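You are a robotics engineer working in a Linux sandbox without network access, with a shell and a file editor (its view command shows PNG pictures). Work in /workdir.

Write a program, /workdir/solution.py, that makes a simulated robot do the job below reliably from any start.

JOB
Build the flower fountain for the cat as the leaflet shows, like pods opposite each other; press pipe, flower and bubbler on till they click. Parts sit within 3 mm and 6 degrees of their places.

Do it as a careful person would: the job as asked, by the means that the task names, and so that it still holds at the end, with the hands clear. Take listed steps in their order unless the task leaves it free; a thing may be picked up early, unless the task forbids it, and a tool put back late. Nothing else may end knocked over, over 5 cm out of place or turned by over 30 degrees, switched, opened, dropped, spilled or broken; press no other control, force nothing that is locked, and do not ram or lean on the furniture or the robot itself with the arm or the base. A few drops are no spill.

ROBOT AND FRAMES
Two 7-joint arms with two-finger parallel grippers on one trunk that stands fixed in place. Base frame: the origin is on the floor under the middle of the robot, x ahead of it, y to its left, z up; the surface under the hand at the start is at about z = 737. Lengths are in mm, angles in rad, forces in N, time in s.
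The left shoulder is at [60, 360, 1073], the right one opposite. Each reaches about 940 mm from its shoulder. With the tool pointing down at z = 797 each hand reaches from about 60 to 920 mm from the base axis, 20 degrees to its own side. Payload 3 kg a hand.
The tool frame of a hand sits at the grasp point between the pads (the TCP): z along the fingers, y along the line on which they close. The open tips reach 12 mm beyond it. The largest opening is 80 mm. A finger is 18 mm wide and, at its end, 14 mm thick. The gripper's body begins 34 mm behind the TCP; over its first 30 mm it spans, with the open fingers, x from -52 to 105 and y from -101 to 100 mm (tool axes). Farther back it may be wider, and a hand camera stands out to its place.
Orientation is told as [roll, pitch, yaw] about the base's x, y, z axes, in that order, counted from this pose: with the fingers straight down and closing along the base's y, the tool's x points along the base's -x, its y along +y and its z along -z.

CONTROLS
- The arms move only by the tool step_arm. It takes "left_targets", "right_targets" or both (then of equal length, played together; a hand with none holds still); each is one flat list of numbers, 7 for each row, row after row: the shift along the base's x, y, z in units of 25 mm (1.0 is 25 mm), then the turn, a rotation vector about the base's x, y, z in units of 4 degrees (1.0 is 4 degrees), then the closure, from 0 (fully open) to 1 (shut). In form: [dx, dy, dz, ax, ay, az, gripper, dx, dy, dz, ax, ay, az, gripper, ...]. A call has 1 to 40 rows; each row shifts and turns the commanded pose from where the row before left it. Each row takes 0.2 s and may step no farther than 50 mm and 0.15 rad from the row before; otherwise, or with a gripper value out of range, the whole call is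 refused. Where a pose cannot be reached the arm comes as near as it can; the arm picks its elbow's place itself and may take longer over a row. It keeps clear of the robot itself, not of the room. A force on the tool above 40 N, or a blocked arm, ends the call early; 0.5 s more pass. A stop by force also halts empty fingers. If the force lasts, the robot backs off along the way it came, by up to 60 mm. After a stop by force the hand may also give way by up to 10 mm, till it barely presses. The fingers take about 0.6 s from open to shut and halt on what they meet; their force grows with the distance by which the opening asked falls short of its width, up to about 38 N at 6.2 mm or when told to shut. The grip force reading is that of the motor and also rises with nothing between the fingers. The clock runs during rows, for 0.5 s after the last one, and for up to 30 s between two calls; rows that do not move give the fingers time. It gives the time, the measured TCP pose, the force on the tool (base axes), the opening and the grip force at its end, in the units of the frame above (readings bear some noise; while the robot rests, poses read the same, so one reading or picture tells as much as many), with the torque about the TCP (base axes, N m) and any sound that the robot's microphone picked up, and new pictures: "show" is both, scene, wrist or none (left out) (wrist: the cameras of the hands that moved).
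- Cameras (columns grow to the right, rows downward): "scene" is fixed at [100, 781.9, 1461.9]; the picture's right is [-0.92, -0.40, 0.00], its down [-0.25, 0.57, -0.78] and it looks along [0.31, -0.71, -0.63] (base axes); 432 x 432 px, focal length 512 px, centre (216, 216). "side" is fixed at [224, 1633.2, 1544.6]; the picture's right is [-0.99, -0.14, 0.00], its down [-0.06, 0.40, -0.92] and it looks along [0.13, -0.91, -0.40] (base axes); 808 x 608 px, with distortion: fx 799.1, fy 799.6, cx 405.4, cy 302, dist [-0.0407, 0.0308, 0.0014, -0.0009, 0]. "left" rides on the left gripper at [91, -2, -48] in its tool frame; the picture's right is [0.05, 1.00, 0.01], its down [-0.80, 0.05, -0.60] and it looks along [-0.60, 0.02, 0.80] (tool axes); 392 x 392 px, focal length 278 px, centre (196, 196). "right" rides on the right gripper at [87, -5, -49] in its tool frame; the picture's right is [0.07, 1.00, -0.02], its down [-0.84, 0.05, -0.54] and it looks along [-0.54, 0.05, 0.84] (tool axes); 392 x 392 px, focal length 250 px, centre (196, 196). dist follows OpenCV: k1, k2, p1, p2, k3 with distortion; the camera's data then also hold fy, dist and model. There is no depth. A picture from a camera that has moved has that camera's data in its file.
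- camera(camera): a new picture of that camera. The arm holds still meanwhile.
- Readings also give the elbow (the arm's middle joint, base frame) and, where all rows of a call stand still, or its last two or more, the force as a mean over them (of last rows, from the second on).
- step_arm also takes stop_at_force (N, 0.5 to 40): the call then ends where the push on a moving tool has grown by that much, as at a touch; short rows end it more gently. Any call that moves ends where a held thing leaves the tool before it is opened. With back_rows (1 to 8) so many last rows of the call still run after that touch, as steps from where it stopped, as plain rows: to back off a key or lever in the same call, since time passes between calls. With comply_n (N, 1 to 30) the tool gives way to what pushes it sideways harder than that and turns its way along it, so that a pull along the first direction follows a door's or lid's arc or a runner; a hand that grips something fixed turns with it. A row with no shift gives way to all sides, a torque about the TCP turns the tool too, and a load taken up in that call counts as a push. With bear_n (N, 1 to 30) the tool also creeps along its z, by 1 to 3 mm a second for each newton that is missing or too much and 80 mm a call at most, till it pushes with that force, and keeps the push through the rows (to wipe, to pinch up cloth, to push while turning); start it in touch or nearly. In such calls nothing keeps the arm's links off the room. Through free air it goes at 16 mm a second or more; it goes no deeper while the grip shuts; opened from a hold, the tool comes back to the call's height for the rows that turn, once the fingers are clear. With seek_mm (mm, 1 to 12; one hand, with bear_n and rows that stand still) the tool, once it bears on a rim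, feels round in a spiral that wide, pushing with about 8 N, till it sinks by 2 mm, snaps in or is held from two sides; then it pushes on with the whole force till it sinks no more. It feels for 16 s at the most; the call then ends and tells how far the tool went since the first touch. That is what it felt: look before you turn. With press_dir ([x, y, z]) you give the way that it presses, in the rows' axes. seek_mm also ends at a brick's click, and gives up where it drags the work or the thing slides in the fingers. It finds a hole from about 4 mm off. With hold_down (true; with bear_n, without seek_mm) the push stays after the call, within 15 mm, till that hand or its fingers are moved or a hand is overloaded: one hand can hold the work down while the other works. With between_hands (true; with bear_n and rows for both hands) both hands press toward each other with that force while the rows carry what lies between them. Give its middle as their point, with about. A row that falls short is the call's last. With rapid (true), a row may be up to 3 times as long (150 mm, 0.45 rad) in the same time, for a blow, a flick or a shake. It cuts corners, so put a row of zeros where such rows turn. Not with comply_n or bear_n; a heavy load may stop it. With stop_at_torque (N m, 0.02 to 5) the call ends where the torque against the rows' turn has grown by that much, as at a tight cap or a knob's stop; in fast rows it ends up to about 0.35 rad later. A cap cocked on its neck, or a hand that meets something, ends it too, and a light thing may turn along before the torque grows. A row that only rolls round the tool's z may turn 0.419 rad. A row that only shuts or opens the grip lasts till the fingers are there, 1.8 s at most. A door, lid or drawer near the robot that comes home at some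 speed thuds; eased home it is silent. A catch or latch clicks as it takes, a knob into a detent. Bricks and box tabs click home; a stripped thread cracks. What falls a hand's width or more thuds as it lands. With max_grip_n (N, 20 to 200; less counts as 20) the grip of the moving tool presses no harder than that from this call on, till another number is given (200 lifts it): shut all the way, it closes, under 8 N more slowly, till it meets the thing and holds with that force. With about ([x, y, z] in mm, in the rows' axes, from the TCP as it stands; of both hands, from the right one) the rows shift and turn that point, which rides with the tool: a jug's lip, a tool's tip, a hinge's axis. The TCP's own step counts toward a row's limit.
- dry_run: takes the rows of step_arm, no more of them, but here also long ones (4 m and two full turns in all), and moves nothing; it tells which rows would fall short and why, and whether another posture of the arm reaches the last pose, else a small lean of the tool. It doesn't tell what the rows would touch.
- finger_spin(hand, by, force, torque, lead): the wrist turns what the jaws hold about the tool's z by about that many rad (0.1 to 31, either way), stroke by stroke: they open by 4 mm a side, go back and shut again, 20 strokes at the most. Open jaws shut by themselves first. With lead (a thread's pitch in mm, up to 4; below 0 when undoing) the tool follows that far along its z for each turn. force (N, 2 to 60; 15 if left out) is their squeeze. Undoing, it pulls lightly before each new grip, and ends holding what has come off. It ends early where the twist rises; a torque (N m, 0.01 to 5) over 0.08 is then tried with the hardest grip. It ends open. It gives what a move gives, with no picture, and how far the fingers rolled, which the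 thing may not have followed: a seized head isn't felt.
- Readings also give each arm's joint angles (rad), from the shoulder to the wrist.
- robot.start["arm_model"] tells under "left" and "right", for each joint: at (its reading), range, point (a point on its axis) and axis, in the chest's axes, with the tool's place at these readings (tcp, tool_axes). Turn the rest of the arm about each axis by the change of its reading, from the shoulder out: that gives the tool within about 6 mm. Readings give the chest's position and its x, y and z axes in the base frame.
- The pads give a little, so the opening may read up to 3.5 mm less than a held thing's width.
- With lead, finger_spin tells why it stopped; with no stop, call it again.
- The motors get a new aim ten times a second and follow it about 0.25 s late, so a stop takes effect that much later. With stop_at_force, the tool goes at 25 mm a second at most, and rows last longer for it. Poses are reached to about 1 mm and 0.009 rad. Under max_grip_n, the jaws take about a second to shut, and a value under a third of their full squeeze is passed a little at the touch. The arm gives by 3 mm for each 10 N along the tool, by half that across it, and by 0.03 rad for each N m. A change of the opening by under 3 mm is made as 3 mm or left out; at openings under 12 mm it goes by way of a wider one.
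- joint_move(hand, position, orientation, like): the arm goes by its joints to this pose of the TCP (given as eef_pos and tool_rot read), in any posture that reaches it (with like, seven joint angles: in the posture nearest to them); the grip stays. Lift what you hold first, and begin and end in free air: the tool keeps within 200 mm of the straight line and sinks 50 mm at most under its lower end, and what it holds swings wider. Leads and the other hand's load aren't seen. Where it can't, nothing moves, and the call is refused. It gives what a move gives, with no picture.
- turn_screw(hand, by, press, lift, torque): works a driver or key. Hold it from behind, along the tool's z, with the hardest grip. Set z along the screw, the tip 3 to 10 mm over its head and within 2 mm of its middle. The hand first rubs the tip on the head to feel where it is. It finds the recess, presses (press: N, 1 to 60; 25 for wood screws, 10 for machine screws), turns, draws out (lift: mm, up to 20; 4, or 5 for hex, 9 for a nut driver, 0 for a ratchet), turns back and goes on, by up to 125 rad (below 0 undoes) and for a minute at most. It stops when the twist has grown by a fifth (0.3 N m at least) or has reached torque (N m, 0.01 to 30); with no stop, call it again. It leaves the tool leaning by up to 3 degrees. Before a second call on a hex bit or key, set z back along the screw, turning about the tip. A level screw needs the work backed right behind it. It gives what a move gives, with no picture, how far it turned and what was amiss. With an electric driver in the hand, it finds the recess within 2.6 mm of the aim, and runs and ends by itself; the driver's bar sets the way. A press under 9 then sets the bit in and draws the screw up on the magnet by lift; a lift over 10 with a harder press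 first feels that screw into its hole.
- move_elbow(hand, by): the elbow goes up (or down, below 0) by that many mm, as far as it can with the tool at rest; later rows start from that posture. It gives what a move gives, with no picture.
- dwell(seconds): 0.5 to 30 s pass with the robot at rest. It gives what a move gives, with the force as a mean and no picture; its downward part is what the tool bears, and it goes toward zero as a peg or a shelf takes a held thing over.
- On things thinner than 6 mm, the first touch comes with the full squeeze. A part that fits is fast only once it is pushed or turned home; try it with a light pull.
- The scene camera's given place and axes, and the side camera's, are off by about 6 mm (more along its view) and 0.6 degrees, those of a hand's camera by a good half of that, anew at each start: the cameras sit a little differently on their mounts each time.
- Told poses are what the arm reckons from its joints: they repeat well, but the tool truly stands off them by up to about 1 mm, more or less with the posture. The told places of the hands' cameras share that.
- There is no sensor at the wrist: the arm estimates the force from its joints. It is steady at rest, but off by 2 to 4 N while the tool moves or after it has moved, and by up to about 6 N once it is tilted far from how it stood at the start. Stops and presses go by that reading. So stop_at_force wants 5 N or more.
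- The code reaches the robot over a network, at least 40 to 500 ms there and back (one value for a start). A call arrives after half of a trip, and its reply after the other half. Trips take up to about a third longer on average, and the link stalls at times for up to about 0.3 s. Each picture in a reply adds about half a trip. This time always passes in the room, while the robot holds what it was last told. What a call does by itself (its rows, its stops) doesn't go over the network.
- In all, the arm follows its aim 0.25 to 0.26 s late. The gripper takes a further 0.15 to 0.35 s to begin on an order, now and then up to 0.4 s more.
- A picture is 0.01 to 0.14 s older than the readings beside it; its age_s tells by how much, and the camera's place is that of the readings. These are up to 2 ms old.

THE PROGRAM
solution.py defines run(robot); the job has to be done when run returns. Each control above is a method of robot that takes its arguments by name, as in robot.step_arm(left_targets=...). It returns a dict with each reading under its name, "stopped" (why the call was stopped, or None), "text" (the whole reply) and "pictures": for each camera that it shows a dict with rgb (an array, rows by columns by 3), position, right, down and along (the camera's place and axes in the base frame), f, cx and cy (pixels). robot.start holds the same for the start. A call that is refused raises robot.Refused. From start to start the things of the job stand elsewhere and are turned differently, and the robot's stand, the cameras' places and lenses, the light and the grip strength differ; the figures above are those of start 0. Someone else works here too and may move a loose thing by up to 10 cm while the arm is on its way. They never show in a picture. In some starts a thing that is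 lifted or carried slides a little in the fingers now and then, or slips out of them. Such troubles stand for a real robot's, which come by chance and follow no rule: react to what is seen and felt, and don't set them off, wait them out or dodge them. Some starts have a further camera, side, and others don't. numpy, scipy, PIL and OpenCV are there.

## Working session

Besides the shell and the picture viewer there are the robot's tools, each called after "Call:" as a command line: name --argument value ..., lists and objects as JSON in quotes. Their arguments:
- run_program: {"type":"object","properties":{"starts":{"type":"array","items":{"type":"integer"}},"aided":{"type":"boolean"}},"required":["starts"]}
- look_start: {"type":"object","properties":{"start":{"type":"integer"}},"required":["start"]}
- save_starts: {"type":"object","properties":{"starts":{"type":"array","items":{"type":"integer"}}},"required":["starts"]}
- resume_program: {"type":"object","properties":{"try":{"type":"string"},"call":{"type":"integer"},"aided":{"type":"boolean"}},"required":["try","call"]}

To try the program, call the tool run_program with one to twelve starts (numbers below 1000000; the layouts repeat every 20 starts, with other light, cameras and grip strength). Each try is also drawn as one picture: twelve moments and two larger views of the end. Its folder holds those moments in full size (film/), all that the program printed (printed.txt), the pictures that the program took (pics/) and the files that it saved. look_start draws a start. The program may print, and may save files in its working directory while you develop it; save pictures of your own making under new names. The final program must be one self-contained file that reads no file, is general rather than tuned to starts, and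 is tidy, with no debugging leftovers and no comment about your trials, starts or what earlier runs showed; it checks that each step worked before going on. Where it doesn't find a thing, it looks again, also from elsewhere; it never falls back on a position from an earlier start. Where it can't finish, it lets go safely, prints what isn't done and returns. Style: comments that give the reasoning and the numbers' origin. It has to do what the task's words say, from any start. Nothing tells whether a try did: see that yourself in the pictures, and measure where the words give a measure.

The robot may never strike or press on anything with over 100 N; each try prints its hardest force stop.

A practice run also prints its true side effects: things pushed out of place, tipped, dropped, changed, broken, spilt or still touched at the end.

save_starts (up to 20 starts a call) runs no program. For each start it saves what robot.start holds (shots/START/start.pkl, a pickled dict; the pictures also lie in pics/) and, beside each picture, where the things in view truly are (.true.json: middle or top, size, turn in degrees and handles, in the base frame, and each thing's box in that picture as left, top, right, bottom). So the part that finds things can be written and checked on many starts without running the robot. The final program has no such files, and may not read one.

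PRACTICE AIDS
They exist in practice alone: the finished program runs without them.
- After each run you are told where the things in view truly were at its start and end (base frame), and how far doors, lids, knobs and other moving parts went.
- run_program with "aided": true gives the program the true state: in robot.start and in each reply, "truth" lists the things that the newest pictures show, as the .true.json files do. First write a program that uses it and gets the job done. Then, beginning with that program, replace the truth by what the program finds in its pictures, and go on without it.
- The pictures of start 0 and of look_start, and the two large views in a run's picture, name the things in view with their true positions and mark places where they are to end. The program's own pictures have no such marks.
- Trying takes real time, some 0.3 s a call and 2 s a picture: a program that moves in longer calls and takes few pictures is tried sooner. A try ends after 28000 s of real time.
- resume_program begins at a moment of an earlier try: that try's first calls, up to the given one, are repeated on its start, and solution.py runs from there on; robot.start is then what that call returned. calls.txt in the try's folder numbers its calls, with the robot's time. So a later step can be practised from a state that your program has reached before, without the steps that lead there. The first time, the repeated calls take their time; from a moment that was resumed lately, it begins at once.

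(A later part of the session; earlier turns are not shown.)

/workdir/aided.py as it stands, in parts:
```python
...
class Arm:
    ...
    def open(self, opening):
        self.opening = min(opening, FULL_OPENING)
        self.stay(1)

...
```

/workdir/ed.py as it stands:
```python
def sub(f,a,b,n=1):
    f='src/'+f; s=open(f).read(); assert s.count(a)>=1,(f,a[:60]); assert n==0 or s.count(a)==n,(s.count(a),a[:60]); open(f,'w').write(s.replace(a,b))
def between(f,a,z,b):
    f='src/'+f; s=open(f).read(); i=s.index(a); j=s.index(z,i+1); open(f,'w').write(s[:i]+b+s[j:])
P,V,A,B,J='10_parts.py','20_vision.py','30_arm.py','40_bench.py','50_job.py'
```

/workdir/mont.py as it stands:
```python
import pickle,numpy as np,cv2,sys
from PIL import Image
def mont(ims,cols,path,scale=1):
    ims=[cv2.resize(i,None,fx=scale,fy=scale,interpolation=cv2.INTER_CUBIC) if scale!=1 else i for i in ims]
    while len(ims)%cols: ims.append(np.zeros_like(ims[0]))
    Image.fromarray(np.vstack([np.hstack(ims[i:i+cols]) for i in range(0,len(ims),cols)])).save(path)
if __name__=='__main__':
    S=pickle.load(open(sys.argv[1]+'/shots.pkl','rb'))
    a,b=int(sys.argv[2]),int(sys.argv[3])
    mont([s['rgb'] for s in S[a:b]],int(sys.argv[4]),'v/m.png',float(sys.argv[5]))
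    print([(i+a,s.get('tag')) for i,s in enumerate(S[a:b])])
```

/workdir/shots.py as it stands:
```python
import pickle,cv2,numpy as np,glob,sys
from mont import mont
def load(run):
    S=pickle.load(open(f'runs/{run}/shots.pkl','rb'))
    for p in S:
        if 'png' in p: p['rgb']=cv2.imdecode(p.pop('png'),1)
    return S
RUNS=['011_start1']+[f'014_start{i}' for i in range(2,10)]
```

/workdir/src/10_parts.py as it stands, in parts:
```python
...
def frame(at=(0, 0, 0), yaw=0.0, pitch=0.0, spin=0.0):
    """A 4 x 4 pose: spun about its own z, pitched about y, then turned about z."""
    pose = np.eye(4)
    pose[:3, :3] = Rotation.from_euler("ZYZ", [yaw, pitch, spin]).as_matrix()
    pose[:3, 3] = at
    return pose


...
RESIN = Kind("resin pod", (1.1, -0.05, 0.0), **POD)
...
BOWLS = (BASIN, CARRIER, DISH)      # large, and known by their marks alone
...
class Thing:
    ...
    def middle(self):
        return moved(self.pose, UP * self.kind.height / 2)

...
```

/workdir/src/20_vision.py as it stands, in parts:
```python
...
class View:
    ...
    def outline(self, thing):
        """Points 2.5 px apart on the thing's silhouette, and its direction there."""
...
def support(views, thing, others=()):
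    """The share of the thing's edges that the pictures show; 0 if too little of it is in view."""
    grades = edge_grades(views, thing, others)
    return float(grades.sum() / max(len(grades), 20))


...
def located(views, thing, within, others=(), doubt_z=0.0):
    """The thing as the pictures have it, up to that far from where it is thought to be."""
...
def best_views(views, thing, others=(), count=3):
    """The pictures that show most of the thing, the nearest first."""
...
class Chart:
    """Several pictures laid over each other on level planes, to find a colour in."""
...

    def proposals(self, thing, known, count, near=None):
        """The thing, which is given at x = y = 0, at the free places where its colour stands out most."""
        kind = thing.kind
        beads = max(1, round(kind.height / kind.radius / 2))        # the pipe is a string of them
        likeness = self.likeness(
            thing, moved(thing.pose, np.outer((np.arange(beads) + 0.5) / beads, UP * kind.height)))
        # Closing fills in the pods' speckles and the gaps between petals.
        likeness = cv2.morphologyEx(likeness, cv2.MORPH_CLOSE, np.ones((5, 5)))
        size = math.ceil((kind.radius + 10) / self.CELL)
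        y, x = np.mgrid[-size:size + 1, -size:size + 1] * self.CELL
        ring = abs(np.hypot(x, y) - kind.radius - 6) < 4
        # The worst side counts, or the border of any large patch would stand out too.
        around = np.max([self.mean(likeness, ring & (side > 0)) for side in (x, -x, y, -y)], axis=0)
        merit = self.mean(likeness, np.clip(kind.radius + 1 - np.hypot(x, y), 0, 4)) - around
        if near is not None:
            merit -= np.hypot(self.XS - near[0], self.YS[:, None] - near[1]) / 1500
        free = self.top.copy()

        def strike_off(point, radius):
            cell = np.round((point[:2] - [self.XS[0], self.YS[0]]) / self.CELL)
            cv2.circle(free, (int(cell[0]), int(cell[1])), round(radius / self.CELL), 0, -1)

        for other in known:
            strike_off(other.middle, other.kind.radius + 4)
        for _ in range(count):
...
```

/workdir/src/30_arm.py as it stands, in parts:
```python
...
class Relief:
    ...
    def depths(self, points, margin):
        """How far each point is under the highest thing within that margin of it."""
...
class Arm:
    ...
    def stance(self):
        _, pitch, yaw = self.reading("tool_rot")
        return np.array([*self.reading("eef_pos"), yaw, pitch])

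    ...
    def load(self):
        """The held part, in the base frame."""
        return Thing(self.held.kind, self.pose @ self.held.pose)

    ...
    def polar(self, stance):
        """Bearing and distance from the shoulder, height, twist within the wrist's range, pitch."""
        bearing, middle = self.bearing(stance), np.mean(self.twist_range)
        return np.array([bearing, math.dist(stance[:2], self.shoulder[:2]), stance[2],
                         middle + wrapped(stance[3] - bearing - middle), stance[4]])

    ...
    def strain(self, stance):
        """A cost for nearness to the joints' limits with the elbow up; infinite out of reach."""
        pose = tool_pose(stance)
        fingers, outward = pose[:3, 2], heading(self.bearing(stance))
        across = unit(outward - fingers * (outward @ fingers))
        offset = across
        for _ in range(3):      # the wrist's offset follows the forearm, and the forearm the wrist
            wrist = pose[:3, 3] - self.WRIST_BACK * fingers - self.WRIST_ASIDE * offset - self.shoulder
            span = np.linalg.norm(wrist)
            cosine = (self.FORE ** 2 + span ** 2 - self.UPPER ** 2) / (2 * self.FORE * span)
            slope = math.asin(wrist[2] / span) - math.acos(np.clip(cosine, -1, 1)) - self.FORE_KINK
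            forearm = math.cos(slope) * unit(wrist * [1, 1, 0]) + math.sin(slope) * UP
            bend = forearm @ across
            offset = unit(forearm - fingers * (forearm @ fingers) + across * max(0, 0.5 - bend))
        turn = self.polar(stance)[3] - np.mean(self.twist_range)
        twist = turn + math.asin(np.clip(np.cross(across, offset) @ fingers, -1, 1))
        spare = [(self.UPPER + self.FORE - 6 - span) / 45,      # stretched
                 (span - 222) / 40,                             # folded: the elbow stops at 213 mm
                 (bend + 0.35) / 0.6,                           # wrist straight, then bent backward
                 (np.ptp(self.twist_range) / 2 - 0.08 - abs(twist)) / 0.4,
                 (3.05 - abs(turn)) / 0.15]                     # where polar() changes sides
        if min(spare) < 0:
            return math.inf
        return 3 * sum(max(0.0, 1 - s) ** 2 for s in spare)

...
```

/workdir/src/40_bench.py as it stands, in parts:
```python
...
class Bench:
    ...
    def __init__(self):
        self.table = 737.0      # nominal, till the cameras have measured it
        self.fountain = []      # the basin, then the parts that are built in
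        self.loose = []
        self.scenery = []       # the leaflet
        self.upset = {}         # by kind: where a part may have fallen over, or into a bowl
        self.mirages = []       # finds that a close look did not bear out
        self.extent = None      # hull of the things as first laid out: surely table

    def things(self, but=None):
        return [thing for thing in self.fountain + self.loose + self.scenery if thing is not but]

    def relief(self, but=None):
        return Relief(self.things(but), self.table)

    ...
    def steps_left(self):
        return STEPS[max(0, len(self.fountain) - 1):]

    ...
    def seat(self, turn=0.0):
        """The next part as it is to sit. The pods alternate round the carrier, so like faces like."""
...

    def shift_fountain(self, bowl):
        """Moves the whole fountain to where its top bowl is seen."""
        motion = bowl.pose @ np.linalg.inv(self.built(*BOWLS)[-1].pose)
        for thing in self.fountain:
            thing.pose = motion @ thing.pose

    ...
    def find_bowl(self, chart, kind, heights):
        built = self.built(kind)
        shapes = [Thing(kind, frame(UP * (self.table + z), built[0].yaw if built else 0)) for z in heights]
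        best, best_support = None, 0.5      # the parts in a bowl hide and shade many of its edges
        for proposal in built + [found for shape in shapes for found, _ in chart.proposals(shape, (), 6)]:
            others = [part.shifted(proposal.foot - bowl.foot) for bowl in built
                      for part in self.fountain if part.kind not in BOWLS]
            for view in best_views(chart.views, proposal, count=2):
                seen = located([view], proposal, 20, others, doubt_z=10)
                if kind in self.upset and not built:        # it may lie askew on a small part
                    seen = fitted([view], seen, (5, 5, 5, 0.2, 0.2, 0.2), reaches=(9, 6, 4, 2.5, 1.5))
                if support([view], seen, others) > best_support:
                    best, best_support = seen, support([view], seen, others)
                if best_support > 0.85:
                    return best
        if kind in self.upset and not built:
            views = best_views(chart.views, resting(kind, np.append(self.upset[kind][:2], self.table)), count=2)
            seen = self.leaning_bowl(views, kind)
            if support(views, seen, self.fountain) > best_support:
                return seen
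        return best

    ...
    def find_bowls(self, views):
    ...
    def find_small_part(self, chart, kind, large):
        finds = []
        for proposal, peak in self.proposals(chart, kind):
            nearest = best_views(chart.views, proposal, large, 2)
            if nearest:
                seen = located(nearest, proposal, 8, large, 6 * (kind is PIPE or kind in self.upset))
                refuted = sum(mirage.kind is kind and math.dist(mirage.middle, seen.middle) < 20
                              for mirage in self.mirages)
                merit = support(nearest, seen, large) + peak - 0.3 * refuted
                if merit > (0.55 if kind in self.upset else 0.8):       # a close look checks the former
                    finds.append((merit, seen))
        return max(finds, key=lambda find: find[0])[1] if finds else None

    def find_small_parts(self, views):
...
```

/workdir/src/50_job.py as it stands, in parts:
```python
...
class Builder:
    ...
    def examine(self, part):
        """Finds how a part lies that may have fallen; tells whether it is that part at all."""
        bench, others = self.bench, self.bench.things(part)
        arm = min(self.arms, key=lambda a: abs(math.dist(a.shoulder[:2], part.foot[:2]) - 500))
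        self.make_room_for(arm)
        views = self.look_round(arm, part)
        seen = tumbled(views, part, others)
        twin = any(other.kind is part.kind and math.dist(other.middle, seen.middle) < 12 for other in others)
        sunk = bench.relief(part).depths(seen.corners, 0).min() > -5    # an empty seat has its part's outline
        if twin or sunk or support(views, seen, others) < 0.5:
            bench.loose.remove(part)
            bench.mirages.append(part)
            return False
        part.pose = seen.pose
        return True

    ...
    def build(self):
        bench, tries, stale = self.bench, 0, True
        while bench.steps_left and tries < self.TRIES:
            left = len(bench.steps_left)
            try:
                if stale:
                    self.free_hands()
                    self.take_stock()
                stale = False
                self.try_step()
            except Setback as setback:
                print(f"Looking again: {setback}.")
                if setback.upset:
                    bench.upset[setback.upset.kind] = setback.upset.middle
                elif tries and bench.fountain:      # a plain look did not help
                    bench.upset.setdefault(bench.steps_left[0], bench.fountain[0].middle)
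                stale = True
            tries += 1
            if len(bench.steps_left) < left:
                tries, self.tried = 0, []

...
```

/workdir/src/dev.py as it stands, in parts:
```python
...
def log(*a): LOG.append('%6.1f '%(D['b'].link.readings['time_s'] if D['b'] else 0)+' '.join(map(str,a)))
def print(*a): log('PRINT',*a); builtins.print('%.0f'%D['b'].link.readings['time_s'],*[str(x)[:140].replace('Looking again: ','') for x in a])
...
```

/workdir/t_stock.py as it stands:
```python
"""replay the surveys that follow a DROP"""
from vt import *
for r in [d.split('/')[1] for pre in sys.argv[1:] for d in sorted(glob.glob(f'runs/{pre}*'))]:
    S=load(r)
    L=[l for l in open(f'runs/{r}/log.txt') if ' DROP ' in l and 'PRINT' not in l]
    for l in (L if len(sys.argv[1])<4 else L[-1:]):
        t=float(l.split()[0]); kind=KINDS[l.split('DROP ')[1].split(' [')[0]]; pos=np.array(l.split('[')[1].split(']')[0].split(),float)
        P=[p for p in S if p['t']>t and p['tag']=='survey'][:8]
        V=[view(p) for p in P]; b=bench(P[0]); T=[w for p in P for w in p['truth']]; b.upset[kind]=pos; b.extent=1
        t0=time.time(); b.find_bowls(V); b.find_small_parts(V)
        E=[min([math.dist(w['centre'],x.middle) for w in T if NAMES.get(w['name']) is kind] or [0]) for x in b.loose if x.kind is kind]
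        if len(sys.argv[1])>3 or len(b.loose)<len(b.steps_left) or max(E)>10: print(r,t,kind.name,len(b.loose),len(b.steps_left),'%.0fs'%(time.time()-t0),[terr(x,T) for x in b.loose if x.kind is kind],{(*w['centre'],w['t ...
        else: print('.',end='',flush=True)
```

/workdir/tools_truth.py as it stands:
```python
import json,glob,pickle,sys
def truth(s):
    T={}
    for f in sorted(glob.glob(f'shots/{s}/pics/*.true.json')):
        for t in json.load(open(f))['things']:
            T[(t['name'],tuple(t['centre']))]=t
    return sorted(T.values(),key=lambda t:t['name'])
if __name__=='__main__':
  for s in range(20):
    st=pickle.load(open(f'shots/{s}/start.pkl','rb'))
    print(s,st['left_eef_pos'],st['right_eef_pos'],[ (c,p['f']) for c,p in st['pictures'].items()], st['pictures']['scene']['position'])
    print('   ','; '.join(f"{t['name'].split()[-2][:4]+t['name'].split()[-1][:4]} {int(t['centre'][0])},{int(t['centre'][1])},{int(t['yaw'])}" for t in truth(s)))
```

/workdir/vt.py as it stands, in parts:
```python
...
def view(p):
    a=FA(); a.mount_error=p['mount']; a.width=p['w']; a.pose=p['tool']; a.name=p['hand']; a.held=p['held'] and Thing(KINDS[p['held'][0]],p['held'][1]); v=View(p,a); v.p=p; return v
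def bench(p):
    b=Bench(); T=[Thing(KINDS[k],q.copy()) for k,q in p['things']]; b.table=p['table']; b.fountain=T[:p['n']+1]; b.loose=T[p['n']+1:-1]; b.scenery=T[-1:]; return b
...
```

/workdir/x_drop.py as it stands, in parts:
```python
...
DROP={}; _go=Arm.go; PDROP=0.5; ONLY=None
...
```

```bash
cd /workdir && cat > e.py <<'EOF'
from ed import *
sub(A,'''                 (3.05 - abs(turn)) / 0.15]                     # where polar() changes sides
''','''                 (3.05 - abs(turn)) / 0.15,                     # where polar() changes sides
                 (math.dist(stance[:2], self.shoulder[:2] * [1, -1]) - 240) / 220]      # the other arm
''')
EOF
python e.py; pkill -f t_plan.py; (timeout 560 python t_stock.py 020 > v/s1.txt 2>&1 &) ; timeout 560 python t_stock.py 021 | cut -c1-230; echo; cut -c1-230 v/s1.txt
```

```text
......................021_start145 799.4 filter carrier 8 9 4s ['filter c err [-0.6  0.7  1.8] dyaw 0.2 tilt 5/5'] {(700.0, 151.0, 766.0, 5)}
021_start145 1079.2 resin pod 7 7 6s ['resin po err [ 0.8 -0.4  0.1] dyaw -0.0 tilt 0/0', 'resin po err [ 52.9 194.2  44. ] dyaw -0.0 tilt 0/0'] set()
....021_start146 639.1 pipe 10 10 17s ['pipe err [ 41.6 -69.2 -12.6] dyaw -0.0 tilt 90/93'] {(616.0, 0.0, 758.0, 93)}
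...021_start147 1041.3 resin pod 7 7 8s ['resin po err [-1.  -0.4 -0.7] dyaw -0.0 tilt 0/0', 'resin po err [ 173.3 -139.3   55.8] dyaw -0.0 tilt 0/0'] {(375.0, 1603.0, 12.0, 90)}
021_start148 146.9 pump 12 13 8s ['pump err [ 0.1  0.2 -2. ] dyaw 0.1 tilt 0/0'] set()
021_start148 423.3 foam block 10 11 5s ['foam blo err [-0.3  0.6  0.2] dyaw -0.3 tilt 0/0'] set()
021_start148 784.7 resin pod 7 7 6s ['resin po err [-0.7  0.7 -0.1] dyaw 0.0 tilt 0/0', 'resin po err [  82.5 -129.3   42. ] dyaw 0.0 tilt 0/0'] set()
......

...020_start112 817.7 pipe 10 10 18s ['pipe err [ 7.1 -6.9 11.9] dyaw 0.0 tilt 90/94'] {(607.0, 144.0, 759.0, 94)}
..020_start113 788.2 resin pod 7 7 4s ['resin po err [ 0.1  0.7 -1.4] dyaw 0.0 tilt 0/0', 'resin po err [113.9 117.1  46.6] dyaw 0.0 tilt 0/0'] set()
............020_start117 1098.5 resin pod 7 7 6s ['resin po err [0.2 0.3 0.9] dyaw 0.0 tilt 0/0', 'resin po err [ 52.2 108.8  43.3] dyaw 0.0 tilt 0/0'] set()
..................
```

```bash
cd /workdir && cat > a.py <<'EOF'
from vt import *
for r,t in (('021_start145',1079.2),('021_start148',784.7),('020_start113',788.2),('020_start117',1098.5)):
    S=load(r); kind=RESIN
    l=[l for l in open(f'runs/{r}/log.txt') if ' DROP ' in l and 'PRINT' not in l and str(t) in l][-1]
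    pos=np.array(l.split('[')[1].split(']')[0].split(),float)
    P=[p for p in S if p['t']>t and p['tag']=='survey'][:8]
    V=[view(p) for p in P]; b=bench(P[0]); T=[w for p in P for w in p['truth']]; b.upset[kind]=pos; b.extent=1
    b.find_bowls(V); b.find_small_parts(V); b.loose=[x for x in b.loose if x.kind is not kind]
    large=[x for x in b.things() if x.kind in BOWLS or x not in b.loose]; chart=Chart(V,b.table,large); out=[]
    for proposal,peak in b.proposals(chart,kind):
        n=best_views(V,proposal,large,2)
        if n:
            s=located(n,proposal,8,large,6); out.append((round(peak+support(n,s,large),2),round(peak,2),round(math.dist(pos[:2],s.middle[:2])),round(min(math.dist(w['centre'],s.middle) for w in T if w['name']=='resin pod'))))
    print(r,sorted(out)[::-1][:7])
EOF
python a.py
```

```text
021_start145 [(1.07, 0.28, 49, 1), (0.85, 0.28, 157, 206), (0.82, 0.24, 49, 2), (0.74, 0.17, 157, 206), (0.62, 0.16, 153, 207), (0.51, 0.28, 107, 126), (0.51, 0.06, 127, 184)]
021_start148 [(0.91, 0.3, 62, 1), (0.86, 0.31, 65, 7), (0.65, 0.05, 101, 159), (0.51, 0.18, 215, 265), (0.4, 0.06, 35, 29), (0.33, 0.05, 26, 43)]
020_start113 [(0.97, 0.15, 240, 2), (0.81, 0.27, 278, 170), (0.73, 0.16, 39, 1), (0.68, 0.12, 238, 6), (0.65, 0.18, 43, 10), (0.62, 0.08, 278, 170)]
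020_start117 [(0.78, 0.31, 23, 1), (0.73, 0.15, 98, 128), (0.68, 0.24, 29, 11), (0.66, 0.06, 135, 158), (0.58, 0.11, 92, 129), (0.48, 0.08, 170, 203), (0.43, 0.09, 94, 129)]
```

```bash
cd /workdir && cat > e.py <<'EOF'
from ed import *
sub(V,'''    def proposals(self, thing, known, count, near=None):
        """The thing, which is given at x = y = 0, at the free places where its colour stands out most."""
''','''    def proposals(self, thing, known, count, hints=()):
        """The thing, which is given at x = y = 0, at the free places where its colour stands out most.
        Places far from all the hints count for less."""
''')
between(V,"        if near is not None:","        free = self.top.copy()",'''        if hints:
            away = np.min([np.hypot(self.XS - hint[0], self.YS[:, None] - hint[1]) for hint in hints], axis=0)
            merit -= np.minimum(away / 1500, 0.2)
''')
sub(B,"        self.upset = {}         # by kind: where a part may have fallen over, or into a bowl\n","        self.upset = {}         # kinds that may have fallen over or into a bowl, and where they last were\n")
sub(B,'''    def shift_fountain(self, bowl):''','''    def note_upset(self, part):
        self.upset[part.kind] = [thing.middle for thing in [part] + self.loose if thing.kind is part.kind]

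    def plausible(self, seen, instead_of=None):
        """Whether that is neither a known part again, nor an empty seat, which has its part's outline."""
        return (self.relief(instead_of).depths(seen.corners, 0).min() < -5
                and not any(other.kind is seen.kind and math.dist(other.middle, seen.middle) < 12
                            for other in self.things(instead_of)))

    def shift_fountain(self, bowl):''')
sub(B,"np.append(self.upset[kind][:2], self.table)","np.append(self.upset[kind][0][:2], self.table)")
sub(B,"                if merit > (0.55 if kind in self.upset else 0.8):       # a close look checks the former\n","""                # What may have fallen gets a close look anyway, so a weaker sign will do.
                if merit > (0.55 if kind in self.upset else 0.8) and self.plausible(seen):
""")
between(J,"        twin = any(","            bench.loose.remove(part)\n            bench.mirages","        if support(views, seen, others) < 0.5 or not bench.plausible(seen, part):\n")
between(J,"                if setback.upset:\n","                stale = True",'''                if setback.upset:
                    bench.note_upset(setback.upset)
                elif tries and bench.fountain and bench.steps_left[0] not in bench.upset:
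                    bench.note_upset(bench.seat())      # a plain look did not help
''')
s=open('t_stock.py').read().replace("b.upset[kind]=pos;","b.note_upset(Thing(kind,frame(pos)));"); open('t_stock.py','w').write(s)
EOF
python e.py; (timeout 560 python t_stock.py 020 > v/s1.txt 2>&1 &) ; timeout 560 python t_stock.py 021 | cut -c1-230; echo; cut -c1-230 v/s1.txt
```

```text
......................021_start145 799.4 filter carrier 8 9 4s ['filter c err [-0.6  0.7  1.8] dyaw 0.2 tilt 5/5'] {(700.0, 151.0, 766.0, 5)}
.....021_start146 639.1 pipe 10 10 21s ['pipe err [-178.6 -502.5   15.2] dyaw 0.0 tilt 0/93'] {(616.0, 0.0, 758.0, 93)}
...021_start147 1041.3 resin pod 7 7 9s ['resin po err [-1.  -0.4 -0.7] dyaw -0.0 tilt 0/0', 'resin po err [ 173.3 -139.3   55.8] dyaw -0.0 tilt 0/0'] {(375.0, 1603.0, 12.0, 90)}
021_start148 146.9 pump 12 13 8s ['pump err [ 0.1  0.2 -2. ] dyaw 0.1 tilt 0/0'] set()
021_start148 423.3 foam block 10 11 5s ['foam blo err [-0.3  0.6  0.2] dyaw -0.3 tilt 0/0'] set()
021_start148 784.7 resin pod 6 7 6s ['resin po err [-0.7  0.7 -0.1] dyaw 0.0 tilt 0/0'] set()
......

...020_start112 817.7 pipe 10 10 16s ['pipe err [ 7.1 -6.9 11.9] dyaw 0.0 tilt 90/94'] {(607.0, 144.0, 759.0, 94)}
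..020_start113 788.2 resin pod 7 7 6s ['resin po err [ 0.1  0.7 -1.4] dyaw 0.0 tilt 0/0', 'resin po err [113.9 117.1  46.6] dyaw 0.0 tilt 0/0'] set()
...............................
```

```bash
cd /workdir && ls && wc -l src/*.py && cat build.py && cat x_drop.py
```

```text
a.py
aided.py
build.py
e.py
ed.py
ins.py
lg.sh
lib0.py
m1.py
m2.py
meas.py
mont.py
mv.py
pics
refine.py
refine2.py
runs
shots
shots.py
slips.py
solution.py
src
src_016
src_018
src_019
start0
sup.py
t_cal.py
t_col.py
t_ex.py
t_plan.py
t_stock.py
t_vis1.py
t_vis2.py
t_vis3.py
t_vis4.py
t_vis5.py
tools_truth.py
v
vt.py
x_drop.py
   267 src/10_parts.py
   436 src/20_vision.py
   317 src/30_arm.py
   183 src/40_bench.py
   537 src/50_job.py
   197 src/aided_job.py
    61 src/dev.py
  1998 total
"""python build.py [dev [extra.py]] -> solution.py"""
import sys,glob
s=''.join(open(f).read() for f in sorted(glob.glob('src/[0-9]0_*.py')))
if len(sys.argv)>1: s+=open('src/dev.py').read().replace('#EXTRA',open(sys.argv[2]).read() if len(sys.argv)>2 else '')
open('solution.py','w').write(s)
import random
DROP={}; _go=Arm.go; PDROP=0.5; ONLY=None
def go(self,stops,step_mm=45.0):
    b=D['b']; n=len(b.bench.fountain)
    if self.held and step_mm==28 and sys._getframe(2).f_code.co_name=='insert' and n not in DROP:
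        rng=random.Random(str(b.link.robot.start['pictures']['left']['f'])+str(n)+str(b.link.robot.start['left_eef_pos'])); DROP[n]=1
        if rng.random()<PDROP and (not ONLY or self.held.kind in ONLY):
            stances=[self.stance]
            for stop in stops: stances+=self.path(stances[-1],stop,step_mm,0.14)+[stop]
            d=np.cumsum([math.dist(a[:3],c[:3]) for a,c in zip(stances,stances[1:])]); k=int(np.searchsorted(d,rng.uniform(0.02,0.97)*min(d[-1],260)))
            rows=self.rows(stances[1:k+3][:40]); key=f'{self.name}_targets'; T=self.targets(rows[:-3])[key]
            self.opening=self.width+14; T+=self.targets(rows[-3:])[key]
            self.link.call('step_arm',**{key:T}); self.link.call('step_arm',**self.targets([[0]*6]*2)); part,self.held=self.load,None
            log('DROP',part.kind.name,part.foot-UP*b.bench.table,'fountain',b.bench.fountain[0].foot[:2])
            raise Setback(f'DROP {part.kind.name[:8]} z{part.foot[2]-b.bench.table:.0f}',upset=part)
    return _go(self,stops,step_mm)
Arm.go=go
_press=Arm.press
def press(self,force,**o):
    c=self.link.clicks
    for f in ((22,24,26,28,30) if force==30 else (force,)):
        if self.link.clicks==c: _press(self,f,**o)
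Arm.press=press
```

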